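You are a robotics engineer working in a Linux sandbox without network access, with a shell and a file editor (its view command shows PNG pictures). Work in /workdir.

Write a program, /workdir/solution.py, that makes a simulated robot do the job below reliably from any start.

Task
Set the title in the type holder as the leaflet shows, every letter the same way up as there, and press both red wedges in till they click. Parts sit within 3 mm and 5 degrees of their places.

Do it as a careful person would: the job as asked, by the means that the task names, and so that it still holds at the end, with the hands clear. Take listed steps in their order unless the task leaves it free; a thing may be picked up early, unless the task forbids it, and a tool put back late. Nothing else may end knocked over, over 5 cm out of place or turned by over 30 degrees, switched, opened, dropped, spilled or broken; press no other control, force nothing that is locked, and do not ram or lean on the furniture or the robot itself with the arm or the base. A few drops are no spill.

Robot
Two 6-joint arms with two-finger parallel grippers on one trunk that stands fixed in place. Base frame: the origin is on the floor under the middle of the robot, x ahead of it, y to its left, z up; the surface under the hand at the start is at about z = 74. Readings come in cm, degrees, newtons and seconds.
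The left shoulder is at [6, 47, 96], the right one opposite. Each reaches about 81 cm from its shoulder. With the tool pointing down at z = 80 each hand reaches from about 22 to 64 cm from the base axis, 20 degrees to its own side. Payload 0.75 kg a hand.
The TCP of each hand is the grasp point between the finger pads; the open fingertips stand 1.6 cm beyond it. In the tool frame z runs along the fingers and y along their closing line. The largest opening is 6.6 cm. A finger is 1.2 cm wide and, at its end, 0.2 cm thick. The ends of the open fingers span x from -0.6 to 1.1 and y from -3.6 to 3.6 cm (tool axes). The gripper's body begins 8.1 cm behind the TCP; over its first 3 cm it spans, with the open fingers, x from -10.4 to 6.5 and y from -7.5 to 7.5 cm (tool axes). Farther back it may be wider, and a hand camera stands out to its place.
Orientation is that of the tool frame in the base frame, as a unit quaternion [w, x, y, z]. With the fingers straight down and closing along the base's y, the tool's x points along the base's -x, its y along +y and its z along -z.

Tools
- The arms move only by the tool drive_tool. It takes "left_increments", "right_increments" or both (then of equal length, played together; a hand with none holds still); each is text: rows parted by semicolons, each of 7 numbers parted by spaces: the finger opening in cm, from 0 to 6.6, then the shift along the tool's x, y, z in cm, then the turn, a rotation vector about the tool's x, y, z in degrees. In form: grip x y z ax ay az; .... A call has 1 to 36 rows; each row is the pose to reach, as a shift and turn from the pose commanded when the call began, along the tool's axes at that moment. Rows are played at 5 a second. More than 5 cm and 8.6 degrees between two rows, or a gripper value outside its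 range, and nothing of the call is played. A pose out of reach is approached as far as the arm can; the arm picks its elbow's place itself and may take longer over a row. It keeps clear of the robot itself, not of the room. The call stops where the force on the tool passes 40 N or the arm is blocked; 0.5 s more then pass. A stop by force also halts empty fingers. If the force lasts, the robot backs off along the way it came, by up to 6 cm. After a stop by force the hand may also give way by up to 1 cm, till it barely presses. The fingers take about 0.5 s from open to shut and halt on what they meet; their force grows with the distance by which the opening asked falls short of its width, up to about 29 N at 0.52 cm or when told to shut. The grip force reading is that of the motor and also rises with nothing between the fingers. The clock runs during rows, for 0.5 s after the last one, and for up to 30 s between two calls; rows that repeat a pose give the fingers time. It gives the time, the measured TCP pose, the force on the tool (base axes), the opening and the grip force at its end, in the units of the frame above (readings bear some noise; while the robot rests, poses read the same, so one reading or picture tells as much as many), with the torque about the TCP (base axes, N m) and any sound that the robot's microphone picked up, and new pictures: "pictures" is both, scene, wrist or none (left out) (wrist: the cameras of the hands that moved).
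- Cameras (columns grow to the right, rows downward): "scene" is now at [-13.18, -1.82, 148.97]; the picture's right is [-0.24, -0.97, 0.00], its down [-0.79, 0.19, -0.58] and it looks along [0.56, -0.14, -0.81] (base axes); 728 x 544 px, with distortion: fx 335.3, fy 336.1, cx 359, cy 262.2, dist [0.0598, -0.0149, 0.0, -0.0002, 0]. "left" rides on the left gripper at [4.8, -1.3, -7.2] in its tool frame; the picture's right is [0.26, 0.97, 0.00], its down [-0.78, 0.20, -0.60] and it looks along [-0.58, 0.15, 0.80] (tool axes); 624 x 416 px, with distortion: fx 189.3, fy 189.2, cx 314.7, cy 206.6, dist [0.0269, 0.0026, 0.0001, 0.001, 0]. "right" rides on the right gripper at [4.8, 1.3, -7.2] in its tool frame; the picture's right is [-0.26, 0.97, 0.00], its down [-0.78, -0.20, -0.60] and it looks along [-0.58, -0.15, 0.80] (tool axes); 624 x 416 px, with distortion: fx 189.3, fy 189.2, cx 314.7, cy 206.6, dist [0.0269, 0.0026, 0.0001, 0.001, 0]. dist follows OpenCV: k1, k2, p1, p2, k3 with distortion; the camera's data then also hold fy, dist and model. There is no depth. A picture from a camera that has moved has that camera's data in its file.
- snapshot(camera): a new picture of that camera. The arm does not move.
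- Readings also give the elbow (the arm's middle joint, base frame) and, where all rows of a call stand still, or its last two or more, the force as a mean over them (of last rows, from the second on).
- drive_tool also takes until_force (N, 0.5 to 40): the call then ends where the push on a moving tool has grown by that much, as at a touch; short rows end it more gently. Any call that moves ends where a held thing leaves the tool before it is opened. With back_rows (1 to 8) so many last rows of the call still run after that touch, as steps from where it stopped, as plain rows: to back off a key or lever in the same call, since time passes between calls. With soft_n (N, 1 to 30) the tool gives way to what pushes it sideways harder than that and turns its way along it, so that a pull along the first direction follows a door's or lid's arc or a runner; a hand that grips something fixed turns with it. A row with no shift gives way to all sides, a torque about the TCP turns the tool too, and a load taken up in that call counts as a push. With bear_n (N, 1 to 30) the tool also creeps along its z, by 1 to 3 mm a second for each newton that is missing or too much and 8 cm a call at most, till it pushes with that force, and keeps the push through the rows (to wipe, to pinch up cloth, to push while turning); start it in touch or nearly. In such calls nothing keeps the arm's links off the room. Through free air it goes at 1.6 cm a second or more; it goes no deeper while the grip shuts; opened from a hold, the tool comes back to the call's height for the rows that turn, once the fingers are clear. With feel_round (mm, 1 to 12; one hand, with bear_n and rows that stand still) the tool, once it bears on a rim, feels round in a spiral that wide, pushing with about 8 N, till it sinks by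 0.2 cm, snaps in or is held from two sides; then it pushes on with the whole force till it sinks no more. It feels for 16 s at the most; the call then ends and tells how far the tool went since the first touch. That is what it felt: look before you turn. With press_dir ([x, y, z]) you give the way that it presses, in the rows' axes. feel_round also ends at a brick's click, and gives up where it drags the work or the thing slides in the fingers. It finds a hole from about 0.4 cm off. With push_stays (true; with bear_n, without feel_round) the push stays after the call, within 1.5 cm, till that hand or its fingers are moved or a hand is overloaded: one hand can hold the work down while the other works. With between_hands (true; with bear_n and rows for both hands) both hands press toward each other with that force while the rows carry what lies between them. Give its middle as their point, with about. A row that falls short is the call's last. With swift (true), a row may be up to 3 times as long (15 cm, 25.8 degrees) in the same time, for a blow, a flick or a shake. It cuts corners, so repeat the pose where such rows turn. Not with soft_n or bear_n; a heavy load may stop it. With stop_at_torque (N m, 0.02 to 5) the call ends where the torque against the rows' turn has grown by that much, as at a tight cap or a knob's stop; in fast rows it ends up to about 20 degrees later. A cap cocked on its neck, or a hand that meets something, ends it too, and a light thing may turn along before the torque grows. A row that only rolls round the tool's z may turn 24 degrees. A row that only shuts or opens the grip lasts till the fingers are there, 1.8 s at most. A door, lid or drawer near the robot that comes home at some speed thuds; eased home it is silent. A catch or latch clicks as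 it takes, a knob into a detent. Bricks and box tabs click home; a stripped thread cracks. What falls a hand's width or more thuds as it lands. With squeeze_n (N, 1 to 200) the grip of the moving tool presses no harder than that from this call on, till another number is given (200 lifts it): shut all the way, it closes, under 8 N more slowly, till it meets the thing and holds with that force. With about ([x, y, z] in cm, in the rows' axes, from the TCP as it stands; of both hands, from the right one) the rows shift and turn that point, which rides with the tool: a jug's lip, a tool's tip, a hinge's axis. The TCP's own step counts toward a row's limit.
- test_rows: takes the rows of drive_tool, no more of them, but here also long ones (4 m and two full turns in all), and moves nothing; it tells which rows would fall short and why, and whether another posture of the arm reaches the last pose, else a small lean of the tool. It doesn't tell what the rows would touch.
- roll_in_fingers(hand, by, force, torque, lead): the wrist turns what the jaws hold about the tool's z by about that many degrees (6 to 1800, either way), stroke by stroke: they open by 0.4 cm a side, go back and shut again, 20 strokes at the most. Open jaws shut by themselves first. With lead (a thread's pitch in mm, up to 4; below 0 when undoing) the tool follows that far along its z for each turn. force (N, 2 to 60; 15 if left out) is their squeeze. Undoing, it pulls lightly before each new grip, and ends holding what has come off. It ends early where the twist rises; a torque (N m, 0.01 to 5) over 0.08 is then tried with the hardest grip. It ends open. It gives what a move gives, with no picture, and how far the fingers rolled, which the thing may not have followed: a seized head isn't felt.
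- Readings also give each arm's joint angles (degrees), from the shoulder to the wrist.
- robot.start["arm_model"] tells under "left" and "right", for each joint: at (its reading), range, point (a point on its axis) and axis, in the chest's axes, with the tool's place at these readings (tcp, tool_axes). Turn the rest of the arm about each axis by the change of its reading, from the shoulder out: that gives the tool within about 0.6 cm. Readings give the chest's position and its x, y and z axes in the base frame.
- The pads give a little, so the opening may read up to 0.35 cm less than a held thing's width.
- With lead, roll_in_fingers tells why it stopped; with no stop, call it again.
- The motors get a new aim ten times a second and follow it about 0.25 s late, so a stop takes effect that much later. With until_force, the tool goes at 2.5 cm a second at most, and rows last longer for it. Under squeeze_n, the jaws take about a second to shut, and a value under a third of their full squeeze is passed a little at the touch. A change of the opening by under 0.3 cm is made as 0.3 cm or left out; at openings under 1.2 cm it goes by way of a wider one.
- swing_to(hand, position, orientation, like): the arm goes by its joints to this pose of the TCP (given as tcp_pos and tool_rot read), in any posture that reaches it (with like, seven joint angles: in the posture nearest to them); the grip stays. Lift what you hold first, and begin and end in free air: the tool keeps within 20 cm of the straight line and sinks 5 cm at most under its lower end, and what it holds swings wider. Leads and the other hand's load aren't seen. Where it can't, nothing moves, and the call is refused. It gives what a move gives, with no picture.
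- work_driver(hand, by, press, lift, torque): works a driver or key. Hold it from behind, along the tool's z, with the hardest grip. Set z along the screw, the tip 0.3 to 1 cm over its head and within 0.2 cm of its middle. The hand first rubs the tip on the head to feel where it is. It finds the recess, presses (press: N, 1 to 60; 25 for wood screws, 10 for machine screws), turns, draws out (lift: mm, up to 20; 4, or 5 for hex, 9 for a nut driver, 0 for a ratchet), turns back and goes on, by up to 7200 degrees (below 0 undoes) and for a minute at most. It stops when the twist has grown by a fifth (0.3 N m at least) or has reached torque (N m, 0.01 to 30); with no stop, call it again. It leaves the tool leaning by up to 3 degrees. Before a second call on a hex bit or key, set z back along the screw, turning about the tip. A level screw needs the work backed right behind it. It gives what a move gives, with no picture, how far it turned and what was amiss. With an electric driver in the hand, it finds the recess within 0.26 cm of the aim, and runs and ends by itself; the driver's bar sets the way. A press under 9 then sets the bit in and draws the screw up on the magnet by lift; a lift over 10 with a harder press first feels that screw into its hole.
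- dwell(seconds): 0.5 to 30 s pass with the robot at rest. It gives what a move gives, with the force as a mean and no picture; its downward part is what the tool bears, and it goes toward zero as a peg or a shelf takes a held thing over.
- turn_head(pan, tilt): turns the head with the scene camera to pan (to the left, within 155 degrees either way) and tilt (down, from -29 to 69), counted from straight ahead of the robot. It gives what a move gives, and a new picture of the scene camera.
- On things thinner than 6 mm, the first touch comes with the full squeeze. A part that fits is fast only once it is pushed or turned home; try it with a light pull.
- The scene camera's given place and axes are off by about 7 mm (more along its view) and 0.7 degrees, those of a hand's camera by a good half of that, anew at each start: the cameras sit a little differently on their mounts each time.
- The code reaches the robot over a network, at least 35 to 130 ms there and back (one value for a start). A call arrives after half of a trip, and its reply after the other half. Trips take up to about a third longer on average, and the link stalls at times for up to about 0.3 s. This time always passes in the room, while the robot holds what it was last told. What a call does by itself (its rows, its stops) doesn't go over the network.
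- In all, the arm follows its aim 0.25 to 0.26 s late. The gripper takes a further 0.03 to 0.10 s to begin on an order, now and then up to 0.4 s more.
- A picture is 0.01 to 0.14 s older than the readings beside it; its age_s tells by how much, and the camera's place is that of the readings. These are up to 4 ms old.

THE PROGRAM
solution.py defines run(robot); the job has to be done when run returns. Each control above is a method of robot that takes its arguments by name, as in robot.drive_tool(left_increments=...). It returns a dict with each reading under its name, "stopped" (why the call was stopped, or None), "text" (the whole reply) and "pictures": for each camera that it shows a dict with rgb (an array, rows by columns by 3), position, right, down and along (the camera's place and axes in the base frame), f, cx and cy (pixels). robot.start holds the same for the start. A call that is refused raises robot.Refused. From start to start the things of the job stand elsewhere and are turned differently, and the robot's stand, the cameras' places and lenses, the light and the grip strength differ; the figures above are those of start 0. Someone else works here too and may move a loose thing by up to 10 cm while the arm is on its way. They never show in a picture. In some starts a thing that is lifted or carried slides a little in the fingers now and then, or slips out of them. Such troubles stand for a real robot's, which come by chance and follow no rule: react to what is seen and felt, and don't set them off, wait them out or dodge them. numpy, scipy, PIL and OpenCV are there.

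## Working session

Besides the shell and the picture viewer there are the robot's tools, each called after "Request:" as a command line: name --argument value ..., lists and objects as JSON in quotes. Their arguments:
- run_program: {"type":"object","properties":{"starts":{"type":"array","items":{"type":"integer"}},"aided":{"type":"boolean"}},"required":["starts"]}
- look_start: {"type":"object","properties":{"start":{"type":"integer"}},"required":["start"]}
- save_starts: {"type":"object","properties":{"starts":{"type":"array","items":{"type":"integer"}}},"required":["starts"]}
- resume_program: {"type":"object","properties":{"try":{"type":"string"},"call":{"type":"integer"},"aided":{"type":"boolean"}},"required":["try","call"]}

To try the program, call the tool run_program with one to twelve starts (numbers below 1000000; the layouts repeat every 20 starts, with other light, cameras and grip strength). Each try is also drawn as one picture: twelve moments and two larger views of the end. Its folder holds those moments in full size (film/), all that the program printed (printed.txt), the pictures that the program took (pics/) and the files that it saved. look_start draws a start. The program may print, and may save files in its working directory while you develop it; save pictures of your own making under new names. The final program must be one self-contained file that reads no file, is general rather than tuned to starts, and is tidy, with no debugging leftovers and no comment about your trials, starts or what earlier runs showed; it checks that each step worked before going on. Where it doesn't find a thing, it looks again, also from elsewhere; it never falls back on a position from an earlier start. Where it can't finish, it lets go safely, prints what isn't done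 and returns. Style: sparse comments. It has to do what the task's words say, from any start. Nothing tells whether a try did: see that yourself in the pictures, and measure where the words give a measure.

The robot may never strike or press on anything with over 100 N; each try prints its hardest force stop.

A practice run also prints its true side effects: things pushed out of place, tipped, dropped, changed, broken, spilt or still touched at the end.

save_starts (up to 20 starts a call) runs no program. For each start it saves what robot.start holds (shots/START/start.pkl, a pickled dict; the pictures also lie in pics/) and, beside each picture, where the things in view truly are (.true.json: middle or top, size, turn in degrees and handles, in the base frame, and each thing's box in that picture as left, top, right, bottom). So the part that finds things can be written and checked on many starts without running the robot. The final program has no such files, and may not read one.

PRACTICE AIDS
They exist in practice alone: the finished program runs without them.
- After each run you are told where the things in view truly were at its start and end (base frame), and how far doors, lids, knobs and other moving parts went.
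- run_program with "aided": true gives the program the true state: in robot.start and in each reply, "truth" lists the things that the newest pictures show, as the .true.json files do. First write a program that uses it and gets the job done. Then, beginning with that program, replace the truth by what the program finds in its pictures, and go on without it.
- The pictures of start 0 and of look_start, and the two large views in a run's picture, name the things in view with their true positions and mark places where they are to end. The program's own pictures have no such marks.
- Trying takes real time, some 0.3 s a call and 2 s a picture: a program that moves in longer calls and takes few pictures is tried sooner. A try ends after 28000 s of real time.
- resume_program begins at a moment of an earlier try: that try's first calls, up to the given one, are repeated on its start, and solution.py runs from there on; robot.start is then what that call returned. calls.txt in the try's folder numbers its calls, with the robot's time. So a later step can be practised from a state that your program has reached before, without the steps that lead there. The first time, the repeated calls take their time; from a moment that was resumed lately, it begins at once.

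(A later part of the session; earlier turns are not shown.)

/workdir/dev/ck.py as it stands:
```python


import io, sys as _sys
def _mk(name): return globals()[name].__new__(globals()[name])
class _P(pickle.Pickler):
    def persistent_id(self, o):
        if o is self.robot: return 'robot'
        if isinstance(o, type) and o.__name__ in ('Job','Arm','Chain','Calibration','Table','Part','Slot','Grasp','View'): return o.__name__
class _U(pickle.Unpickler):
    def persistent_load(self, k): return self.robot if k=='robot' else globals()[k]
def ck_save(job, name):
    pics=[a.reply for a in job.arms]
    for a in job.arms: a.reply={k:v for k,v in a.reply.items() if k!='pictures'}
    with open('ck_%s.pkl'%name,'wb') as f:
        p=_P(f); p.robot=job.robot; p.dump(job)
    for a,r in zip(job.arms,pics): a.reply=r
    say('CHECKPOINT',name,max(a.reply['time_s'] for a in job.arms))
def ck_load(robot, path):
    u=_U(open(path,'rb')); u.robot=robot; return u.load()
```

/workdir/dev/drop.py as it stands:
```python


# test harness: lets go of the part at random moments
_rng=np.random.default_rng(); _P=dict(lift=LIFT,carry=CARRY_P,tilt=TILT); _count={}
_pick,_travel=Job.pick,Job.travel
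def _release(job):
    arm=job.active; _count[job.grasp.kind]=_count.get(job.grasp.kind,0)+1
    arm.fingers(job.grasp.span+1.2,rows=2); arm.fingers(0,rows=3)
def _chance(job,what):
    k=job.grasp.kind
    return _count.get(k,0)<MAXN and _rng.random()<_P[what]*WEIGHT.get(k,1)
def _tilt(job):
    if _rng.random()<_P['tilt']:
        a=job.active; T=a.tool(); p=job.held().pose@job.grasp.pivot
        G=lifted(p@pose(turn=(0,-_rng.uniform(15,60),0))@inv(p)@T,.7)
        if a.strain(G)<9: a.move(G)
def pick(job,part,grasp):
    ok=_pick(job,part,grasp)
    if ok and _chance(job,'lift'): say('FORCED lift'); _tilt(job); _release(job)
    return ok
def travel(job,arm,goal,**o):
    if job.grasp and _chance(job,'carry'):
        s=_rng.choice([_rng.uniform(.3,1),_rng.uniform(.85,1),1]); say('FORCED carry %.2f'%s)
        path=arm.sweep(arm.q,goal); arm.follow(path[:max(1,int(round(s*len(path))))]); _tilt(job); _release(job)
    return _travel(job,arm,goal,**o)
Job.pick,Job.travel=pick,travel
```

```bash
cd /workdir && ls -la src dev && wc -l src/*.py && cat build.sh drops.sh lg.sh
```

```text
dev:
total 188136
drwxr-xr-x  2 agent agent      4096 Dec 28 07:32 .
drwxr-xr-x 13 agent agent      4096 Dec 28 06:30 ..
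-rw-r--r--  1 agent agent      1094 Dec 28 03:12 an1.py
-rw-r--r--  1 agent agent       357 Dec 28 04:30 bg.py
-rw-r--r--  1 agent agent      1144 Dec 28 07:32 cf.py
-rw-r--r--  1 agent agent       872 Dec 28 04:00 ck.py
-rw-r--r--  1 agent agent      1126 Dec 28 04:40 col.py
-rw-r--r--  1 agent agent      1620 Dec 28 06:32 det.py
-rw-r--r--  1 agent agent      1174 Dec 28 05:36 drop.py
-rw-r--r--  1 agent agent       360 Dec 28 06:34 ed.py
-rw-r--r--  1 agent agent       397 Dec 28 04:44 em.py
-rw-r--r--  1 agent agent      2889 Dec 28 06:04 env.py
-rw-r--r--  1 agent agent       387 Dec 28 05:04 ex10.py
-rw-r--r--  1 agent agent      2399 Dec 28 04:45 ex11.py
-rw-r--r--  1 agent agent      1585 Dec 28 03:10 ex2.py
-rw-r--r--  1 agent agent       522 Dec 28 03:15 ex3.py
-rw-r--r--  1 agent agent      2561 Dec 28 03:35 ex4.py
-rw-r--r--  1 agent agent      1011 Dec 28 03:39 ex5.py
-rw-r--r--  1 agent agent       307 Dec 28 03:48 ex6.py
-rw-r--r--  1 agent agent      1776 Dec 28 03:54 ex7.py
-rw-r--r--  1 agent agent       466 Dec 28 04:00 ex8.py
-rw-r--r--  1 agent agent      2757 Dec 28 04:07 ex9.py
-rw-r--r--  1 agent agent      1215 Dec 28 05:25 fa0.py
-rw-r--r--  1 agent agent       650 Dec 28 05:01 fa1.py
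-rw-r--r--  1 agent agent       973 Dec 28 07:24 fa2.py
-rw-r--r--  1 agent agent       372 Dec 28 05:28 fb.sh
-rw-r--r--  1 agent agent       991 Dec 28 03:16 fi1.py
-rw-r--r--  1 agent agent      1127 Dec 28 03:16 fi2.py
-rw-r--r--  1 agent agent      4593 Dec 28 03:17 fi3.py
-rw-r--r--  1 agent agent      1325 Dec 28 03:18 fing.pkl
-rw-r--r--  1 agent agent       413 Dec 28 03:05 geo.py
-rw-r--r--  1 agent agent      1376 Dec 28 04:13 gl1.py
-rw-r--r--  1 agent agent      1291 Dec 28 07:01 h0.py
-rw-r--r--  1 agent agent     31142 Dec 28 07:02 h1.pkl
-rw-r--r--  1 agent agent       764 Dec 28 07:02 h1.py
-rw-r--r--  1 agent agent      1269 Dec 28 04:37 hb.py
-rw-r--r--  1 agent agent       482 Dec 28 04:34 hb2.py
-rw-r--r--  1 agent agent       479 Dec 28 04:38 hb3.py
-rw-r--r--  1 agent agent 192278182 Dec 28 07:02 held.pkl
-rw-r--r--  1 agent agent      1405 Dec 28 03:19 ho1.py
-rw-r--r--  1 agent agent       684 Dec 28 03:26 ho2.py
-rw-r--r--  1 agent agent      3267 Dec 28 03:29 ho3.py
-rw-r--r--  1 agent agent       623 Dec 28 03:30 ho4.py
-rw-r--r--  1 agent agent      1174 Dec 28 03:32 ho5.py
-rw-r--r--  1 agent agent     43792 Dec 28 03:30 hold.pkl
-rw-r--r--  1 agent agent       815 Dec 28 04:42 in1.py
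-rw-r--r--  1 agent agent      3642 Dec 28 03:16 lib0.py
-rw-r--r--  1 agent agent       679 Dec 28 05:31 ly.py
-rw-r--r--  1 agent agent       340 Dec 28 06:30 ly2.py
-rw-r--r--  1 agent agent       856 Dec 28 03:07 m.py
-rw-r--r--  1 agent agent      1221 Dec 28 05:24 o1.py
-rw-r--r--  1 agent agent       632 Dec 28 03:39 plot.py
-rw-r--r--  1 agent agent       389 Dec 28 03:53 s.py
-rw-r--r--  1 agent agent       524 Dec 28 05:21 s2.py
-rw-r--r--  1 agent agent      4916 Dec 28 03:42 sh1.py
-rw-r--r--  1 agent agent      3390 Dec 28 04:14 sh2.py
-rw-r--r--  1 agent agent      1166 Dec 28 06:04 sh3.py
-rw-r--r--  1 agent agent       339 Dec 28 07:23 t.py
-rw-r--r--  1 agent agent       999 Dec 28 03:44 t1.py
-rw-r--r--  1 agent agent       488 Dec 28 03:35 t2.py
-rw-r--r--  1 agent agent       897 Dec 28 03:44 t3.py
-rw-r--r--  1 agent agent      1548 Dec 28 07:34 t4.py
-rw-r--r--  1 agent agent       497 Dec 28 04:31 t5.py
-rw-r--r--  1 agent agent       511 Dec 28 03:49 t6.py
-rw-r--r--  1 agent agent      1127 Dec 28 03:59 t7.py
-rw-r--r--  1 agent agent     11477 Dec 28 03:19 vis.py
-rw-r--r--  1 agent agent      5980 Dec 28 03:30 vis2.py
-rw-r--r--  1 agent agent       731 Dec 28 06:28 w1.py
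-rw-r--r--  1 agent agent       979 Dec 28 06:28 w2.py
-rw-r--r--  1 agent agent       662 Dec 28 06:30 w3.py

src:
total 116
drwxr-xr-x  2 agent agent  4096 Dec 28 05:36 .
drwxr-xr-x 13 agent agent  4096 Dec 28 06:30 ..
-rw-r--r--  1 agent agent  5595 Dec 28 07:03 a_base.py
-rw-r--r--  1 agent agent 13080 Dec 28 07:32 b_vision.py
-rw-r--r--  1 agent agent  8419 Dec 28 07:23 c_shapes.py
-rw-r--r--  1 agent agent 15702 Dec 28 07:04 d_arm.py
-rw-r--r--  1 agent agent 11946 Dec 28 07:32 e_find.py
-rw-r--r--  1 agent agent  4293 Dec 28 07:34 f_table.py
-rw-r--r--  1 agent agent 32392 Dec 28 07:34 g_job.py
-rw-r--r--  1 agent agent   541 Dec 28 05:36 z_run.py
  158 src/a_base.py
  241 src/b_vision.py
  167 src/c_shapes.py
  311 src/d_arm.py
  214 src/e_find.py
   73 src/f_table.py
  657 src/g_job.py
   15 src/z_run.py
 1836 total
#!/bin/bash
# build.sh [dev-run-file]: concatenates src into solution.py ; FINAL=1 strips debug lines
cd /workdir
if [ -n "$1" ]; then cat src/[a-y]_*.py dev/ck.py "$1" > solution.py; else cat src/[a-z]_*.py > solution.py; fi
if [ -n "$FINAL" ]; then sed -i '/# DBG$/d' solution.py; fi
python3 -m py_compile solution.py
#!/bin/bash
# drops.sh lift carry tilt maxn weights : solution.py with forced drops
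cd /workdir; (cat src/[a-z]_*.py; echo "LIFT,CARRY_P,TILT,MAXN,WEIGHT=$1,$2,$3,$4,dict($5)"; cat dev/drop.py) > solution.py; python3 -m py_compile solution.py
#!/bin/bash
# lg.sh run-glob : trouble-related log lines
for r in /workdir/runs/$1*; do echo "== $(basename $r) $(grep -c PLAN $r/log.txt) legs"; grep -E "${2:-TROUBLE|INSPECT|FORCED|!!.*(stopped|reach|pop)|Error|Trouble}" $r/log.txt | cut -c1-${3:-150}; done
```

```bash
cd /workdir && cat src/a_base.py src/b_vision.py src/c_shapes.py
```

```text
"""Sets the cover title in the type holder and locks both rows with the red wedges.

Units are cm and degrees. Poses are 4 x 4 matrices, twists are (shift, rotation vector).
"""
import os, pickle, time, traceback  # DBG
import collections
import copy
import itertools

import cv2
import numpy as np
from scipy import ndimage
from scipy.spatial.transform import Rotation

inv = np.linalg.inv
norm = np.linalg.norm
UP = np.array([0.0, 0.0, 1.0])
np.set_printoptions(suppress=True, linewidth=200, precision=2); cv2.setNumThreads(1)  # DBG
def say(*a): print(*a, file=open('log.txt', 'a'))  # DBG
SHOTS = []  # DBG


# ---------------------------------------------------------------- geometry

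def pose(shift=(0, 0, 0), turn=(0, 0, 0)):
    T = np.eye(4)
    T[:3, :3] = cv2.Rodrigues(np.radians(np.array(turn, float)))[0]
    T[:3, 3] = shift
    return T


def frame(origin, axes):
    T = pose(origin)
    T[:3, :3] = Rotation.from_matrix(np.array(axes, float).T).as_matrix()
    return T


def twist(v):
    return pose(v[:3], v[3:])


def untwist(T):
    return np.r_[T[:3, 3], Rotation.from_matrix(T[:3, :3]).as_rotvec(degrees=True)]


def adjoint(T):
    A = np.zeros((6, 6))
    A[:3, :3] = A[3:, 3:] = T[:3, :3]
    A[:3, 3:] = np.radians(np.cross(T[:3, 3], T[:3, :3].T).T)
    return A


def apply(T, points):
    return np.asarray(points, float) @ T[:3, :3].T + T[:3, 3]


def flat(x, y, z, yaw):
    return pose((x, y, z), (0, 0, yaw))


def yaw_of(T):
    return np.degrees(np.arctan2(T[1, 0] - T[0, 1], T[0, 0] + T[1, 1]))


def tilt_of(T):
    return np.degrees(np.arccos(np.clip(T[2, 2], -1, 1)))


def lifted(T, height):
    return pose((0, 0, height)) @ T


def spread(*sigmas):
    return np.diag(np.square(np.array(sigmas, float)))


def doubt_in(T, axes, *sigmas):
    """Covariance of pose T, from standard deviations along and about the axes of another frame."""
    A = adjoint(inv(T) @ axes)
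    return A @ spread(*sigmas) @ A.T


def ease(rows):
    """Fractions of a move with a soft start and end, none longer than 1 / rows."""
    s = np.linspace(0, 1, int(np.ceil(1.4 * rows + 1e-3)) + 1)[1:]
    return s - 0.06 * np.sin(2 * np.pi * s)


def hand_pose(position, yaw, lean):
    """Fingers down, closing along y at yaw 0; the wrist leans toward +x by lean."""
    return pose(position, (0, 0, yaw)) @ pose(turn=(0, 180 + lean, 0))


class Chain:
    """Nominal kinematics of one arm, over its six real joints."""
    JOINTS = [0, 1, 3, 4, 5, 6]

    def __init__(self, start, side):
        model = start['arm_model'][side]
        chest = np.array(start['chest position'], float)
        self.zero, self.limits, points, axes = (
            np.array(model[key], float)[self.JOINTS] for key in ('at', 'range', 'point', 'axis'))
        self.limits[2, 0] = 19  # the elbow is never stretched
        self.points = points + chest
        self.axes = axes / norm(axes, axis=1, keepdims=True)
        self.tool = frame(model['tcp'] + chest, model['tool_axes'])
        self.bones = norm(np.diff(self.points[[1, 2, 4]], axis=0), axis=1)
        self.wrist_in_tool = apply(inv(self.tool), self.points[4])
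        self.hand_length = norm(self.wrist_in_tool)
        self.bias = self.zero[:3] - self.arm_angles(self.tool)
        self.forearm = frame((0, 0, 0), [*self.axes[3:5], np.cross(*self.axes[3:5])])[:3, :3]

    def forward(self, q):
        """Tool pose and the Jacobian in base axes."""
        T, axes, points = np.eye(4), [], []
        for axis, point, angle in zip(self.axes, self.points, q - self.zero):
            axes.append(T[:3, :3] @ axis)
            points.append(T[:3, :3] @ point + T[:3, 3])
            step = pose(turn=axis * angle)
            step[:3, 3] = point - step[:3, :3] @ point
            T = T @ step
        T = T @ self.tool
        return T, np.vstack([np.radians(np.cross(axes, T[:3, 3] - np.array(points))).T, np.transpose(axes)])

    def within_limits(self, q):
        return self.forward(np.clip(q, self.limits[:, 0] + 0.3, self.limits[:, 1] - 0.3))[0]

    def leeway(self, q):
        return min(*(q - self.limits[:, 0]), *(self.limits[:, 1] - q))

    def wrist(self, T):
        return apply(T, self.wrist_in_tool) - self.points[1]

    def arm_angles(self, T):
        x, y, z = out = self.wrist(T)
        (a, b), reach = self.bones, norm(out)
        upper, lower = np.arccos(np.clip((reach ** 2 + np.array([1, -1]) * (a * a - b * b)) / (2 * reach * self.bones), -1, 1))
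        return np.degrees([np.arctan2(y, x) * self.axes[0, 2], np.arctan2(np.hypot(x, y), z) - upper, upper + lower])

    def inverse(self, T, near=None):
        """Joint angles for a pose, with the wrist bent down or else as near as can be to the given ones."""
        q = self.arm_angles(T) + self.bias
        turns = q - self.zero[:3]
        arm = pose(turn=self.axes[0] * turns[0]) @ pose(turn=self.axes[1] * turns[1:].sum())
        R = (arm.T @ T @ inv(self.tool) @ pose(turn=self.axes[4] * self.zero[4]))[:3, :3]
        R = self.forearm.T @ R @ self.forearm
        wrist = np.degrees([np.arctan2(R[1, 0], -R[2, 0]), np.arccos(np.clip(R[0, 0], -1, 1)), np.arctan2(R[0, 1], R[0, 2])])
        q = np.r_[q, wrist + self.zero[3:] * [1, 0, 1]]
        if near is None:
            return (q + 180) % 360 - 180
        flipped = q * [1, 1, 1, 1, -1, 1] + [0, 0, 0, 180, 0, 180]
        return near + min(((option - near + 180) % 360 - 180 for option in (q, flipped)), key=norm)

    def levers(self, q):
        """Torque of a weight at the tool about each joint, on a 30 cm scale."""
        return -np.degrees(self.forward(q)[1][2]) / 30


# ---------------------------------------------------------------- pictures

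def blur(a, sigma):
    return cv2.GaussianBlur(a, (0, 0), sigma).reshape(a.shape[0], a.shape[1], -1)


def slope(a, axis):
    return cv2.Sobel(a, -1, 1 - axis, axis).reshape(a.shape) / 8


class View:
    """An undistorted picture; free marks the pixels that show the scene, slack is how far the camera may be off."""
    slack = 0.001

    def __init__(self, picture, gains=1):
        self.K = np.array([[picture['f'], 0, picture['cx']],
                           [0, picture.get('fy', picture['f']), picture['cy']], [0, 0, 1.0]])
        h, w = picture['rgb'].shape[:2]
        dist = np.array(picture.get('dist', np.zeros(5)), float)
        u, v = cv2.initUndistortRectifyMap(self.K, dist, None, self.K, (w, h), cv2.CV_32FC1)
        self.img = cv2.remap((picture['rgb'] * gains).astype(np.float32), u, v, cv2.INTER_CUBIC,
                             borderMode=cv2.BORDER_REPLICATE).clip(0, 255)
        self.free = ((u > 1) & (v > 1) & (u < w - 2) & (v < h - 2)).astype(np.uint8)
        self.grain = np.median(np.square(blur(self.img, 0.7) - blur(self.img, 2.5)).sum(2))
        self.backdrop, self.behind = np.zeros((h, w, 3), np.float32), np.zeros((h, w), np.float32)
        self.camera = frame(picture['position'], [picture['right'], picture['down'], picture['along']])

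    def project(self, points):
        return points[:, :2] / points[:, 2:].clip(0.3) * self.K[[0, 1], [0, 1]] + self.K[:2, 2]

    def outline(self, X, points):
        uv = self.project(apply(X, points))
        return uv[cv2.convexHull(uv.astype(np.float32), returnPoints=False)[:, 0]]

    def without(self, solids, margin=2):
        """This view with some convex solids, given by their corners, blanked out."""
        view = copy.copy(self)
        view.free = self.free.copy()
        for corners in solids:
            polygon = [np.round(self.outline(inv(self.camera), corners)).astype(np.int32)]
            cv2.fillPoly(view.free, polygon, 0)
            cv2.polylines(view.free, polygon, True, 0, 2 * margin + 1)
        return view

    def rectify(self, plane, half, step):
        """The plane z = 0 of a frame seen from above (rows along x), and where it is visible."""
        x, y = np.meshgrid(*(np.arange(-round(h / step), round(h / step) + 1) * step for h in half), indexing='ij')
        points = apply(inv(self.camera) @ plane, np.c_[x.ravel(), y.ravel(), 0 * x.ravel()])
        uv = self.project(points).reshape(*x.shape, 2).astype(np.float32)
        seen = cv2.remap(self.free, uv, None, cv2.INTER_NEAREST) * (points[:, 2] > 0.5).reshape(x.shape)
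        return cv2.remap(self.img, uv, None, cv2.INTER_LINEAR), seen.astype(np.float32)


def in_front(polygon, near=0.6):
    if polygon[:, 2].min() >= near:
        return polygon
    kept = []
    for a, b in zip(polygon, np.roll(polygon, -1, 0)):
        if a[2] >= near:
            kept.append(a)
        if (a[2] - near) * (b[2] - near) < 0:
            kept.append(a + (b - a) * (near - a[2]) / (b[2] - a[2]))
    return np.array(kept)


class Patch:
    """A window of a view at 1/k size, band-passed so that only edges count."""
    FINE = 4

    def __init__(self, view, corners, k):
        self.view, self.k = view, k
        uv = view.project(apply(inv(view.camera), corners))
        self.low, high = (np.clip(p, 0, view.free.shape[::-1]).astype(int)
                          for p in (uv.min(0) - 6 * k - 2, uv.max(0) + 6 * k + 2))
        self.w, self.h = w, h = (high - self.low) // k
        self.empty = min(w, h) < 6
        if self.empty:
            return
        self.window = np.s_[self.low[1]:self.low[1] + h * k, self.low[0]:self.low[0] + w * k]
        self.raw, self.backdrop, mask = (self.shrink(a[self.window]) for a in (view.img, view.backdrop, view.free))
        self.behind = cv2.resize(view.behind[self.window], (w * self.FINE, h * self.FINE))
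        self.mask = (mask > 0.99).astype(np.float32)[..., None]
        self.inner = cv2.erode(self.mask, np.ones((3, 3), np.uint8)) > 0
        self.shares = [blur(self.mask, sigma) + 1e-6 for sigma in (0.7, 2.5)]
        self.edges, self.weight = self.band(self.raw - self.backdrop), np.ones((h, w), np.float32)
        self.cell = (np.arange(h * self.FINE) // self.FINE * w)[:, None] + np.arange(w * self.FINE) // self.FINE
        u, v = (np.float32((low + k * (np.arange(n * self.FINE) + 0.5) / self.FINE - 0.5 - view.K[i, 2]) / view.K[i, i])
                for i, (low, n) in enumerate(zip(self.low, (w, h))))
        self.fine_rays = u, v[:, None], 1
        self.rays = np.dstack([self.shrink(a) for a in np.broadcast_arrays(*self.fine_rays)])

    def shrink(self, a):
        return cv2.resize(np.float32(a), (self.w, self.h), interpolation=cv2.INTER_AREA)

    def band(self, a):
        a = a * self.mask
        return blur(a, 0.7) / self.shares[0] - blur(a, 2.5) / self.shares[1]

    def power(self, a, sigma):
        return blur(np.square(a).sum(2, keepdims=True) * self.mask, sigma)[..., 0]

    def draw(self, faces, X):
        """A fine picture of a shape: its shades, numbered from 1, and its inverse depth."""
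        labels, table, shades = np.zeros(self.cell.shape, np.uint8), np.zeros((4, 256), np.float32), {None: 0, 'dark': 1}
        eye = inv(X)[:3, 3]
        for n, (corners, normal, shade) in enumerate(faces, 1):
            polygon = in_front(apply(X, corners)) if (eye - corners[0]) @ normal > 0 else []
            if len(polygon) > 2:
                uv = (self.view.project(polygon) - self.low + 0.5) / self.k * self.FINE - 0.5
                cv2.fillPoly(labels, [np.round(uv * 16).astype(np.int32)], n, 8, 4)
                normal = X[:3, :3] @ normal
                table[:, n] = *normal / (normal @ polygon[0]), shades.setdefault(shade, len(shades))
        nearness = sum(cv2.LUT(labels, row) * ray for row, ray in zip(table, self.fine_rays))
        return cv2.LUT(labels, np.uint8(table[3])), nearness.clip(0, 1)

    def cover(self, shades):
        """How much of each pixel each shade takes."""
        count = int(shades.max()) + 1
        cover = np.bincount((self.cell * count + shades).ravel(), minlength=self.w * self.h * count)
        return blur(np.float32(cover).reshape(self.h, self.w, -1) / self.FINE ** 2, 0.8 / self.k)

    def compare(self, faces, T):
        """Draws the shape in the colours that suit best.

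        Returns the normal equations for a better pose, and the sums that tell how well the edges agree.
        """
        if self.empty:
            return np.zeros((6, 7)), np.zeros(4)
        X = inv(self.view.camera) @ T
        shades, nearness = self.draw(faces, X)
        hidden = (shades > 0) & (nearness < 0.99 * self.behind)
        cover = self.cover(shades * ~hidden)[..., 1:]
        nearness = cv2.dilate(nearness[2::self.FINE, 2::self.FINE], np.ones((5, 5), np.uint8))
        basis = self.band(cover) if cover.size else cover
        use = self.inner & (nearness > 1e-3) & (np.abs(basis) > 0.02).any(2)
        if use.sum() < 20:
            return np.zeros((6, 7)), np.zeros(4)
        a, grain = basis[use], self.view.grain / self.k
        covered = self.band(cover.sum(2, keepdims=True) * self.backdrop)
        for _ in range(2):
            weighted = a.T * self.weight[use]
            solver = np.linalg.solve(weighted @ a + 0.01 * np.eye(a.shape[1]), weighted)
            colours = np.float32(solver @ (self.edges + covered)[use])
            drawn = basis @ colours - covered
            rest = self.edges - drawn
            energy = self.power(slope(drawn, 0), 1.5) + self.power(slope(drawn, 1), 1.5) + 2 + grain
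            self.weight = 1 / (1 + self.power(rest, 1.5) / energy)
        moving = cv2.dilate(self.shrink(hidden), np.ones((3, 3), np.uint8))[..., None] == 0
        rays, near = self.rays[use], nearness[use][:, None]
        points, J = apply(inv(X), rays / near), 0
        for i in (0, 1):
            change = slope(cover, i) * moving
            change = self.band(change @ colours - change.sum(2, keepdims=True) * self.backdrop)
            flow = (X[i, :3] - rays[:, i, None] * X[2, :3]) * near * self.view.K[i, i] / self.k
            J = J - change[use][:, :, None] * np.c_[flow, np.radians(np.cross(points, flow))][:, None]
        J = J.reshape(len(a), -1)
        J = (J - a @ (solver @ J)).reshape(-1, 6)
        weighted = J.T * np.repeat((self.weight / energy)[use], 3) * 0.015
        Patch.last = (self, drawn, rest, use, energy)  # DBG
        before, after = (np.log(self.power(e, 1) + 20 + 2 * grain).sum() for e in (self.edges, rest))
        seen, drawn = (b[use].ravel() / np.repeat(np.sqrt(energy[use]), 3) for b in (self.edges, drawn))
        outlines = np.abs([a[:, 0], a[:, 1:].sum(1)]).sum()
        sums = seen @ drawn, seen @ seen - (grain / energy[use]).sum(), drawn @ drawn, before - after - 1.4 * outlines
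        return weighted @ np.c_[J, rest[use].ravel()], np.array(sums)


def with_scenery(view, things, middle):
    """The view round a point, with known things, as (faces, pose), drawn in as a backdrop. The first is grey."""
    patch = Patch(view, middle + 5.5 * np.array(list(itertools.product((-1, 1), (-1, 1), (-0.4, 0.5)))), 1)
    view = copy.copy(view)
    view.backdrop, view.behind, view.free = view.img * 0, view.behind * 0, view.free * 0
    if patch.empty:
        return view
    shades, behind = patch.draw(things[0][0], inv(view.camera) @ things[0][1])
    shades, greys = shades.astype(int), int(shades.max()) + 1
    for faces, T in things[1:]:
        own, nearness = patch.draw(faces, inv(view.camera) @ T)
        shades, behind = np.where(nearness > behind, own + shades.max(), shades), np.maximum(nearness, behind)
    cover = patch.cover(shades)
    foreign = (cover[..., 1:greys].sum(2) > 0.5) & (tone(patch.raw)[..., 1] > 0.6)
    weight = usable = patch.mask.ravel() * ~foreign.ravel()
    a, seen = cover.reshape(len(weight), -1), patch.raw.reshape(-1, 3)
    for _ in range(5):
        weighted = a.T * weight
        colours = np.linalg.solve(weighted @ a + 0.01 * np.eye(a.shape[1]), weighted @ seen + 0.01 * seen.mean(0))
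        weight = usable / (1 + np.square(seen - a @ colours).sum(1) / 300)
    view.backdrop[patch.window], view.behind[patch.window] = cover @ colours, patch.shrink(behind)
    view.free[patch.window] = patch.mask[..., 0]
    return view


# info: inverse covariance of the pose; match: correlation of the edges; gain: how much of the pictures is explained
Fit = collections.namedtuple('Fit', 'pose info match gain')


def fit(views, faces, T, doubt, levels=(2, 1), rounds=10):
    """Moves a shape from pose T (covariance doubt, in its own axes) till its drawing matches the pictures."""
    corners = np.vstack([f[0] for f in faces])
    start, trust, shifts = T, inv(doubt), np.zeros((len(views), 3))
    ties = np.array([np.eye(3) / view.slack ** 2 for view in views])
    for k in levels:
        patches = [Patch(view, apply(T, corners + shift), k) for view, shift in zip(views, shifts)]
        last = np.zeros(6)
        for _ in range(rounds):
            terms = [patch.compare(faces, T @ pose(shift)) for patch, shift in zip(patches, shifts)]
            equations, sums = map(np.array, zip(*terms))
            both, seen, drawn, gain = sums.sum(0)
            # Each view's own shift is solved for and taken out of the equations.
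            own = np.linalg.solve(equations[:, :3, :3] + ties, equations[:, :3] - ties @ shifts[..., None] * np.eye(7)[6])
            equations = (equations - equations[..., :3] @ own).sum(0)
            info, pull = equations[:, :6], equations[:, 6] + trust @ untwist(inv(T) @ start)
            step = np.linalg.solve(info + trust + 0.015 * spread(1, 1, 1, 0.14, 0.14, 0.14), pull)
            last = step + 0.6 * last * (last @ pull > 0)
            T, moves = T @ twist(last), own @ np.r_[-step, 1]
            shifts += moves
            if step @ pull < 1e-5 * drawn and norm(moves) < 0.02:
                break
    return Fit(T, info, both / np.sqrt(max(seen, drawn) * drawn + 1e-9), gain * k * k)


def correlate(image, seen, template):
    """Normalised correlation over the visible pixels, lowered where few are visible."""
    def slide(a, b):
        return cv2.matchTemplate(np.ascontiguousarray(a, np.float32), np.ascontiguousarray(b, np.float32), cv2.TM_CCORR)
    ones = np.ones(template.shape[:2])
    n = slide(seen, ones) + 1e-3
    both = image_var = template_var = 0
    for a, t in zip(np.moveaxis(image, 2, 0), np.moveaxis(template, 2, 0)):
        a_sum, t_sum = slide(a * seen, ones), slide(seen, t)
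        both = both + slide(a * seen, t) - a_sum * t_sum / n
        image_var = image_var + slide(a * a * seen, ones) - a_sum ** 2 / n
        template_var = template_var + slide(seen, t * t) - t_sum ** 2 / n
    return both / np.sqrt((image_var + 1e-3 * n + 1) * (template_var + 1e-3 * n + 1)) * (n / ones.size) ** 0.25


def tone(img):
    """Log brightness and warmth."""
    r, g, b = np.moveaxis(np.log(img + 8), -1, 0)
    return np.stack([g, 2 * (r - b)], -1)


# ---------------------------------------------------------------- shapes

def face(corners, outward, shade):
    corners = np.array(corners, float)
    normal = np.cross(corners, np.roll(corners, -1, 0)).sum(0)
    return corners, normal / norm(normal) * np.sign(normal @ outward), shade


def rect(x0, x1, y0, y1, z):
    return np.array([[x0, y0, z], [x1, y0, z], [x1, y1, z], [x0, y1, z]], float)


def slab(x, y, z):
    return rect(-x, x, -y, y, z)


def walls(low, high, shade, outward=1, shaded=True):
    """The faces between two outlines."""
    turning = np.sign(np.cross(low, np.roll(low, -1, 0)).sum(0)[2])
    return [face([low[i - 1], low[i], high[i], high[i - 1]], outward * turning * np.cross(low[i] - low[i - 1], UP),
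                 (shade, i * shaded)) for i in range(len(low))]


# The holder's frame lies on the table under its middle; x points to the handle, y to the wedges.
FLOOR, RIM, ROW_X, ROW_HALF, END = 0.92, 2.0, 2.19, 1.31, 6.385


def holder_faces():
    lip, wide, long = 0.12, 4.49, 7.5
    faces = walls(slab(4.76, 9, 0), slab(4.76, 9, FLOOR), 'out') + [face(slab(4.76, 9, FLOOR), UP, 'plate')]
    ring = np.radians(np.arange(0, 360, 36))
    faces += [face(np.c_[x + 0.39 * np.cos(ring), y + 0.39 * np.sin(ring), 0 * ring + FLOOR + 0.18], UP, 'screw')
              for x in (-3.6, 3.6) for y in (-8.29, 8.29)]
    for x in (-ROW_X, ROW_X):
        bottom = slab(ROW_HALF, END, FLOOR) + [x, 0, 0]
        faces += [face(bottom, UP, 'floor')] + walls(bottom, bottom + [0, 0, RIM - lip - FLOOR], 'in', -1)
    faces += walls(slab(wide, long, FLOOR), slab(wide, long, RIM), 'out')
    for s in (-1, 1):
        faces.append(face([(-wide, s * END, RIM - lip), (wide, s * END, RIM - lip),
                           (wide, s * (END + lip), RIM), (-wide, s * (END + lip), RIM)], UP, ('end lip', s)))
    for s in (-1, 1):
        for x in (s * ROW_HALF - ROW_X, s * ROW_HALF + ROW_X):
            faces.append(face([(x, -END, RIM - lip), (x, END, RIM - lip),
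                               (x + s * lip, END, RIM), (x + s * lip, -END, RIM)], UP, ('side lip', s)))
    faces.append(face(slab(ROW_X - ROW_HALF - lip, END, RIM), UP, 'top'))
    for s in (-1, 1):
        faces.append(face(rect(s * (ROW_X + ROW_HALF + lip), s * wide, -END, END, RIM), UP, 'top'))
        faces.append(face(rect(-wide, wide, s * (END + lip), s * long, RIM), UP, 'top'))
    return faces


HOLDER = holder_faces()


def holder_height(x, y):
    in_row = (np.abs(np.abs(x) - ROW_X) < ROW_HALF) & (np.abs(y) < END)
    walled = (np.abs(x) < 4.49) & (np.abs(y) < 7.5) & ~in_row | (x > 4) & (x < 11.5) & (np.abs(y) < 1)
    return np.where(walled, RIM, FLOOR * ((np.abs(x) < 4.76) & (np.abs(y) < 9)))


# Convex pieces of a finger in tool axes, with y counted outward from the pad.
TIP = np.array([0.32, 0, 1.6])
FINGER = [np.array([(-0.17, 0.01, 1.6), (0.81, 0.01, 1.6), (-0.17, 0.19, 1.6), (0.81, 0.19, 1.6),
                    (-2.69, 0.72, -5.4), (-2.59, 0.72, -5.8), (-2.29, 0.72, -6.0), (-2.69, 1.5, -5.4),
                    (2.02, 1.86, -4.3), (2.02, 2.75, -4.3)]),
          np.array([(1.67 + 1.07 * np.cos(a), y, 1.07 * np.sin(a) - 5.01)
                    for a in np.radians([80, 55, 30, 5, -20, -45, -70, 180]) for y in (1.86, 2.65)])]
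FINGER_ROOT = np.array([(x, y, z) for x, inner in ((-1.8, 0.7), (2.2, 1.3)) for y in (inner, 3.2) for z in (-5.6, -8)])

# Outermost points of the gripper's body and of the housing on its back.
HAND = np.array([(x, y, z) for x in (-3, 3) for y in (-7.5, 0, 7.5) for z in (-8.1, -12)]
                + [(x, y, z) for x, z in ((-10.4, -9.6), (-9, -13), (-6.5, -8.6), (6.5, -8.1)) for y in (-2.2, 2.2)])


def both_fingers(pieces, gap):
    return [(piece + [0, gap / 2, 0]) * [1, s, 1] for piece in pieces for s in (-1, 1)]


# A part's frame lies under its middle and has the holder's axes when the part is set the right way up.
WIDTH = {'P': 1.7, 'O': 2.2, 'C': 2.0, 'K': 1.9, 'E': 1.6, 'T': 1.8, 'M': 2.4, 'spacer': 1.3, 'wedge': 1.4}
LETTERS = 'POCKETM'
HEIGHT = {**dict.fromkeys(LETTERS, 2.3), 'spacer': 1.9, 'wedge': 3.3}
SYMMETRIC = ('O', 'spacer', 'wedge')
DEPTH, SHOULDER, HEAD, GALLEY = 2.5, 2.02, (2.17, 1.17), (10.5, 6.0, 0.8)


def arc(x, y, rx, ry, first, last):
    t = np.radians(np.linspace(first, last, abs(last - first) // 22 + 2))
    return np.c_[x + rx * np.sin(t), y + ry * np.cos(t)]


def ribbon(line, cap):
    line = np.array(line, float)
    along = np.diff(line, axis=0)
    along /= norm(along, axis=1, keepdims=True)
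    line[0] -= cap * along[0]
    line[-1] += cap * along[-1]
    side = (np.vstack([along[:1], along]) + np.vstack([along, along[-1:]]))[:, ::-1] * [1, -1]
    side *= 0.33 / (side ** 2).sum(1, keepdims=True)
    return np.vstack([line + side, (line - side)[::-1]])


def glyph(kind):
    """Outlines of the strokes; x is up and y the reading direction, so they look mirrored from above."""
    a, b, r = WIDTH[kind] / 2 - 0.27, 0.77, 0.445
    stem, top = [(-b, -a), (b, -a)], [(b, -a), (b, a)]
    strokes = {'P': [stem, [(b, -a), *arc(b - r, a - r, r, r, 90, -90), (b - 2 * r, -a)]],
               'O': [arc(0, 0, b, a, 0, 360)],
               'C': [arc(0, 0, b, a, 45, 315)],
               'K': [stem, [(-0.15, -a), (b, a)], [(0.03, 0.3 - a), (-b, a)]],
               'E': [stem, top, [(-b, -a), (-b, a)], [(0, -a), (0, a - 0.09)]],
               'T': [top, [(b, 0), (-b, 0)]],
               'M': [stem, [(-b, a), (b, a)], [(b, -a), (-0.4, 0)], [(b, a), (-0.4, 0)]]}[kind]
    return [ribbon(line, 0 if kind == 'O' else 0.13) for line in strokes]


def part_faces(kind):
    x, y, top = DEPTH / 2, WIDTH[kind] / 2, HEIGHT[kind]
    base = [face(slab(x, 0.34 if kind == 'wedge' else y, 0), -UP, 'base')]
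    if kind == 'spacer':
        return base + walls(slab(x, y, 0), slab(x, y, top), 'side') + [face(slab(x, y, top), UP, 'top')]
    if kind == 'wedge':
        hx, hy = HEAD[0] / 2, HEAD[1] / 2
        crown = slab(hx - 0.125, hy - 0.125, top)
        return (base + walls(slab(x, 0.34, 0), slab(x, y, 0.53), 'taper') + walls(slab(x, y, 0.53), slab(x, y, 1.3), 'side')
                + [face(slab(x, y, 1.3), UP, 'step')] + walls(slab(hx, hy, 1.3), slab(hx, hy, top - 0.125), 'head')
                + walls(slab(hx, hy, top - 0.125), crown, 'bevel') + [face(crown, UP, 'top')])
    strokes = [[np.c_[line, np.full(len(line), z)] for z in (SHOULDER, top)] for line in glyph(kind)]
    faces = [face(slab(x, y, SHOULDER), UP, 'rim'), face(slab(x - 0.05, y - 0.05, SHOULDER), UP, 'dark')]
    faces += [wall for low, high in strokes for wall in walls(low, high, 'flank', shaded=False)]
    return faces + base + walls(slab(x, y, 0), slab(x, y, SHOULDER), 'side') + [face(high, UP, 'glyph') for _, high in strokes]


FACES = {kind: part_faces(kind) for kind in WIDTH}
BOX = {kind: np.vstack([slab(DEPTH / 2, WIDTH[kind] / 2, z) for z in (0, HEIGHT[kind])]) for kind in WIDTH}
BLOCK = {kind: walls(box[:4], box[4:], 'side') + [face(box[4:], UP, 'top'), face(box[:4], -UP, 'base')]
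         for kind, box in BOX.items()}

# The ways a part can rest: upright, on one of its four sides, on its head.
STANCES = [pose(turn=turn) for turn in ((0, 0, 0), (90, 0, 0), (-90, 0, 0), (0, 90, 0), (0, -90, 0), (180, 0, 0))]


class Part:
    """score and gain are those of its fit; sure: it was seen from above to be upright and of its kind."""

    def __init__(self, kind, T, score=0.0, gain=0.0, sure=False):
        self.kind, self.pose, self.score, self.gain, self.sure = kind, T, score, gain, sure
        self.corners = apply(T, BOX[kind])
        self.middle = self.corners.mean(0)
        self.stance = max(STANCES, key=lambda stance: stance[2, :3] @ T[2, :3])
        self.upright = tilt_of(T) < 8

    def __repr__(self): return '%s(%.1f %.1f %.2f %.0f%s q%.2f/%.0f%s)' % (self.kind, *self.middle[:2], self.corners[:, 2].min(), yaw_of(self.pose @ inv(self.stance)), '' if self.upright else ' up%s' % self.pose[2, :3], self.score, self.gain, '!' * int(self.sure))  # DBG

    def apart(self, point):
        return norm(self.middle[:2] - point[:2])

    def on_holder(self):
        return abs(self.middle[0]) < 5.2 and abs(self.middle[1]) < 9.5


def resting(kind, stance, x, y, z, yaw):
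    """Pose of a part that rests at height z with its middle over x, y."""
    corners = apply(stance, BOX[kind])
    return flat(x, y, z, yaw) @ pose(-np.r_[corners.mean(0)[:2], corners[:, 2].min()]) @ stance
```

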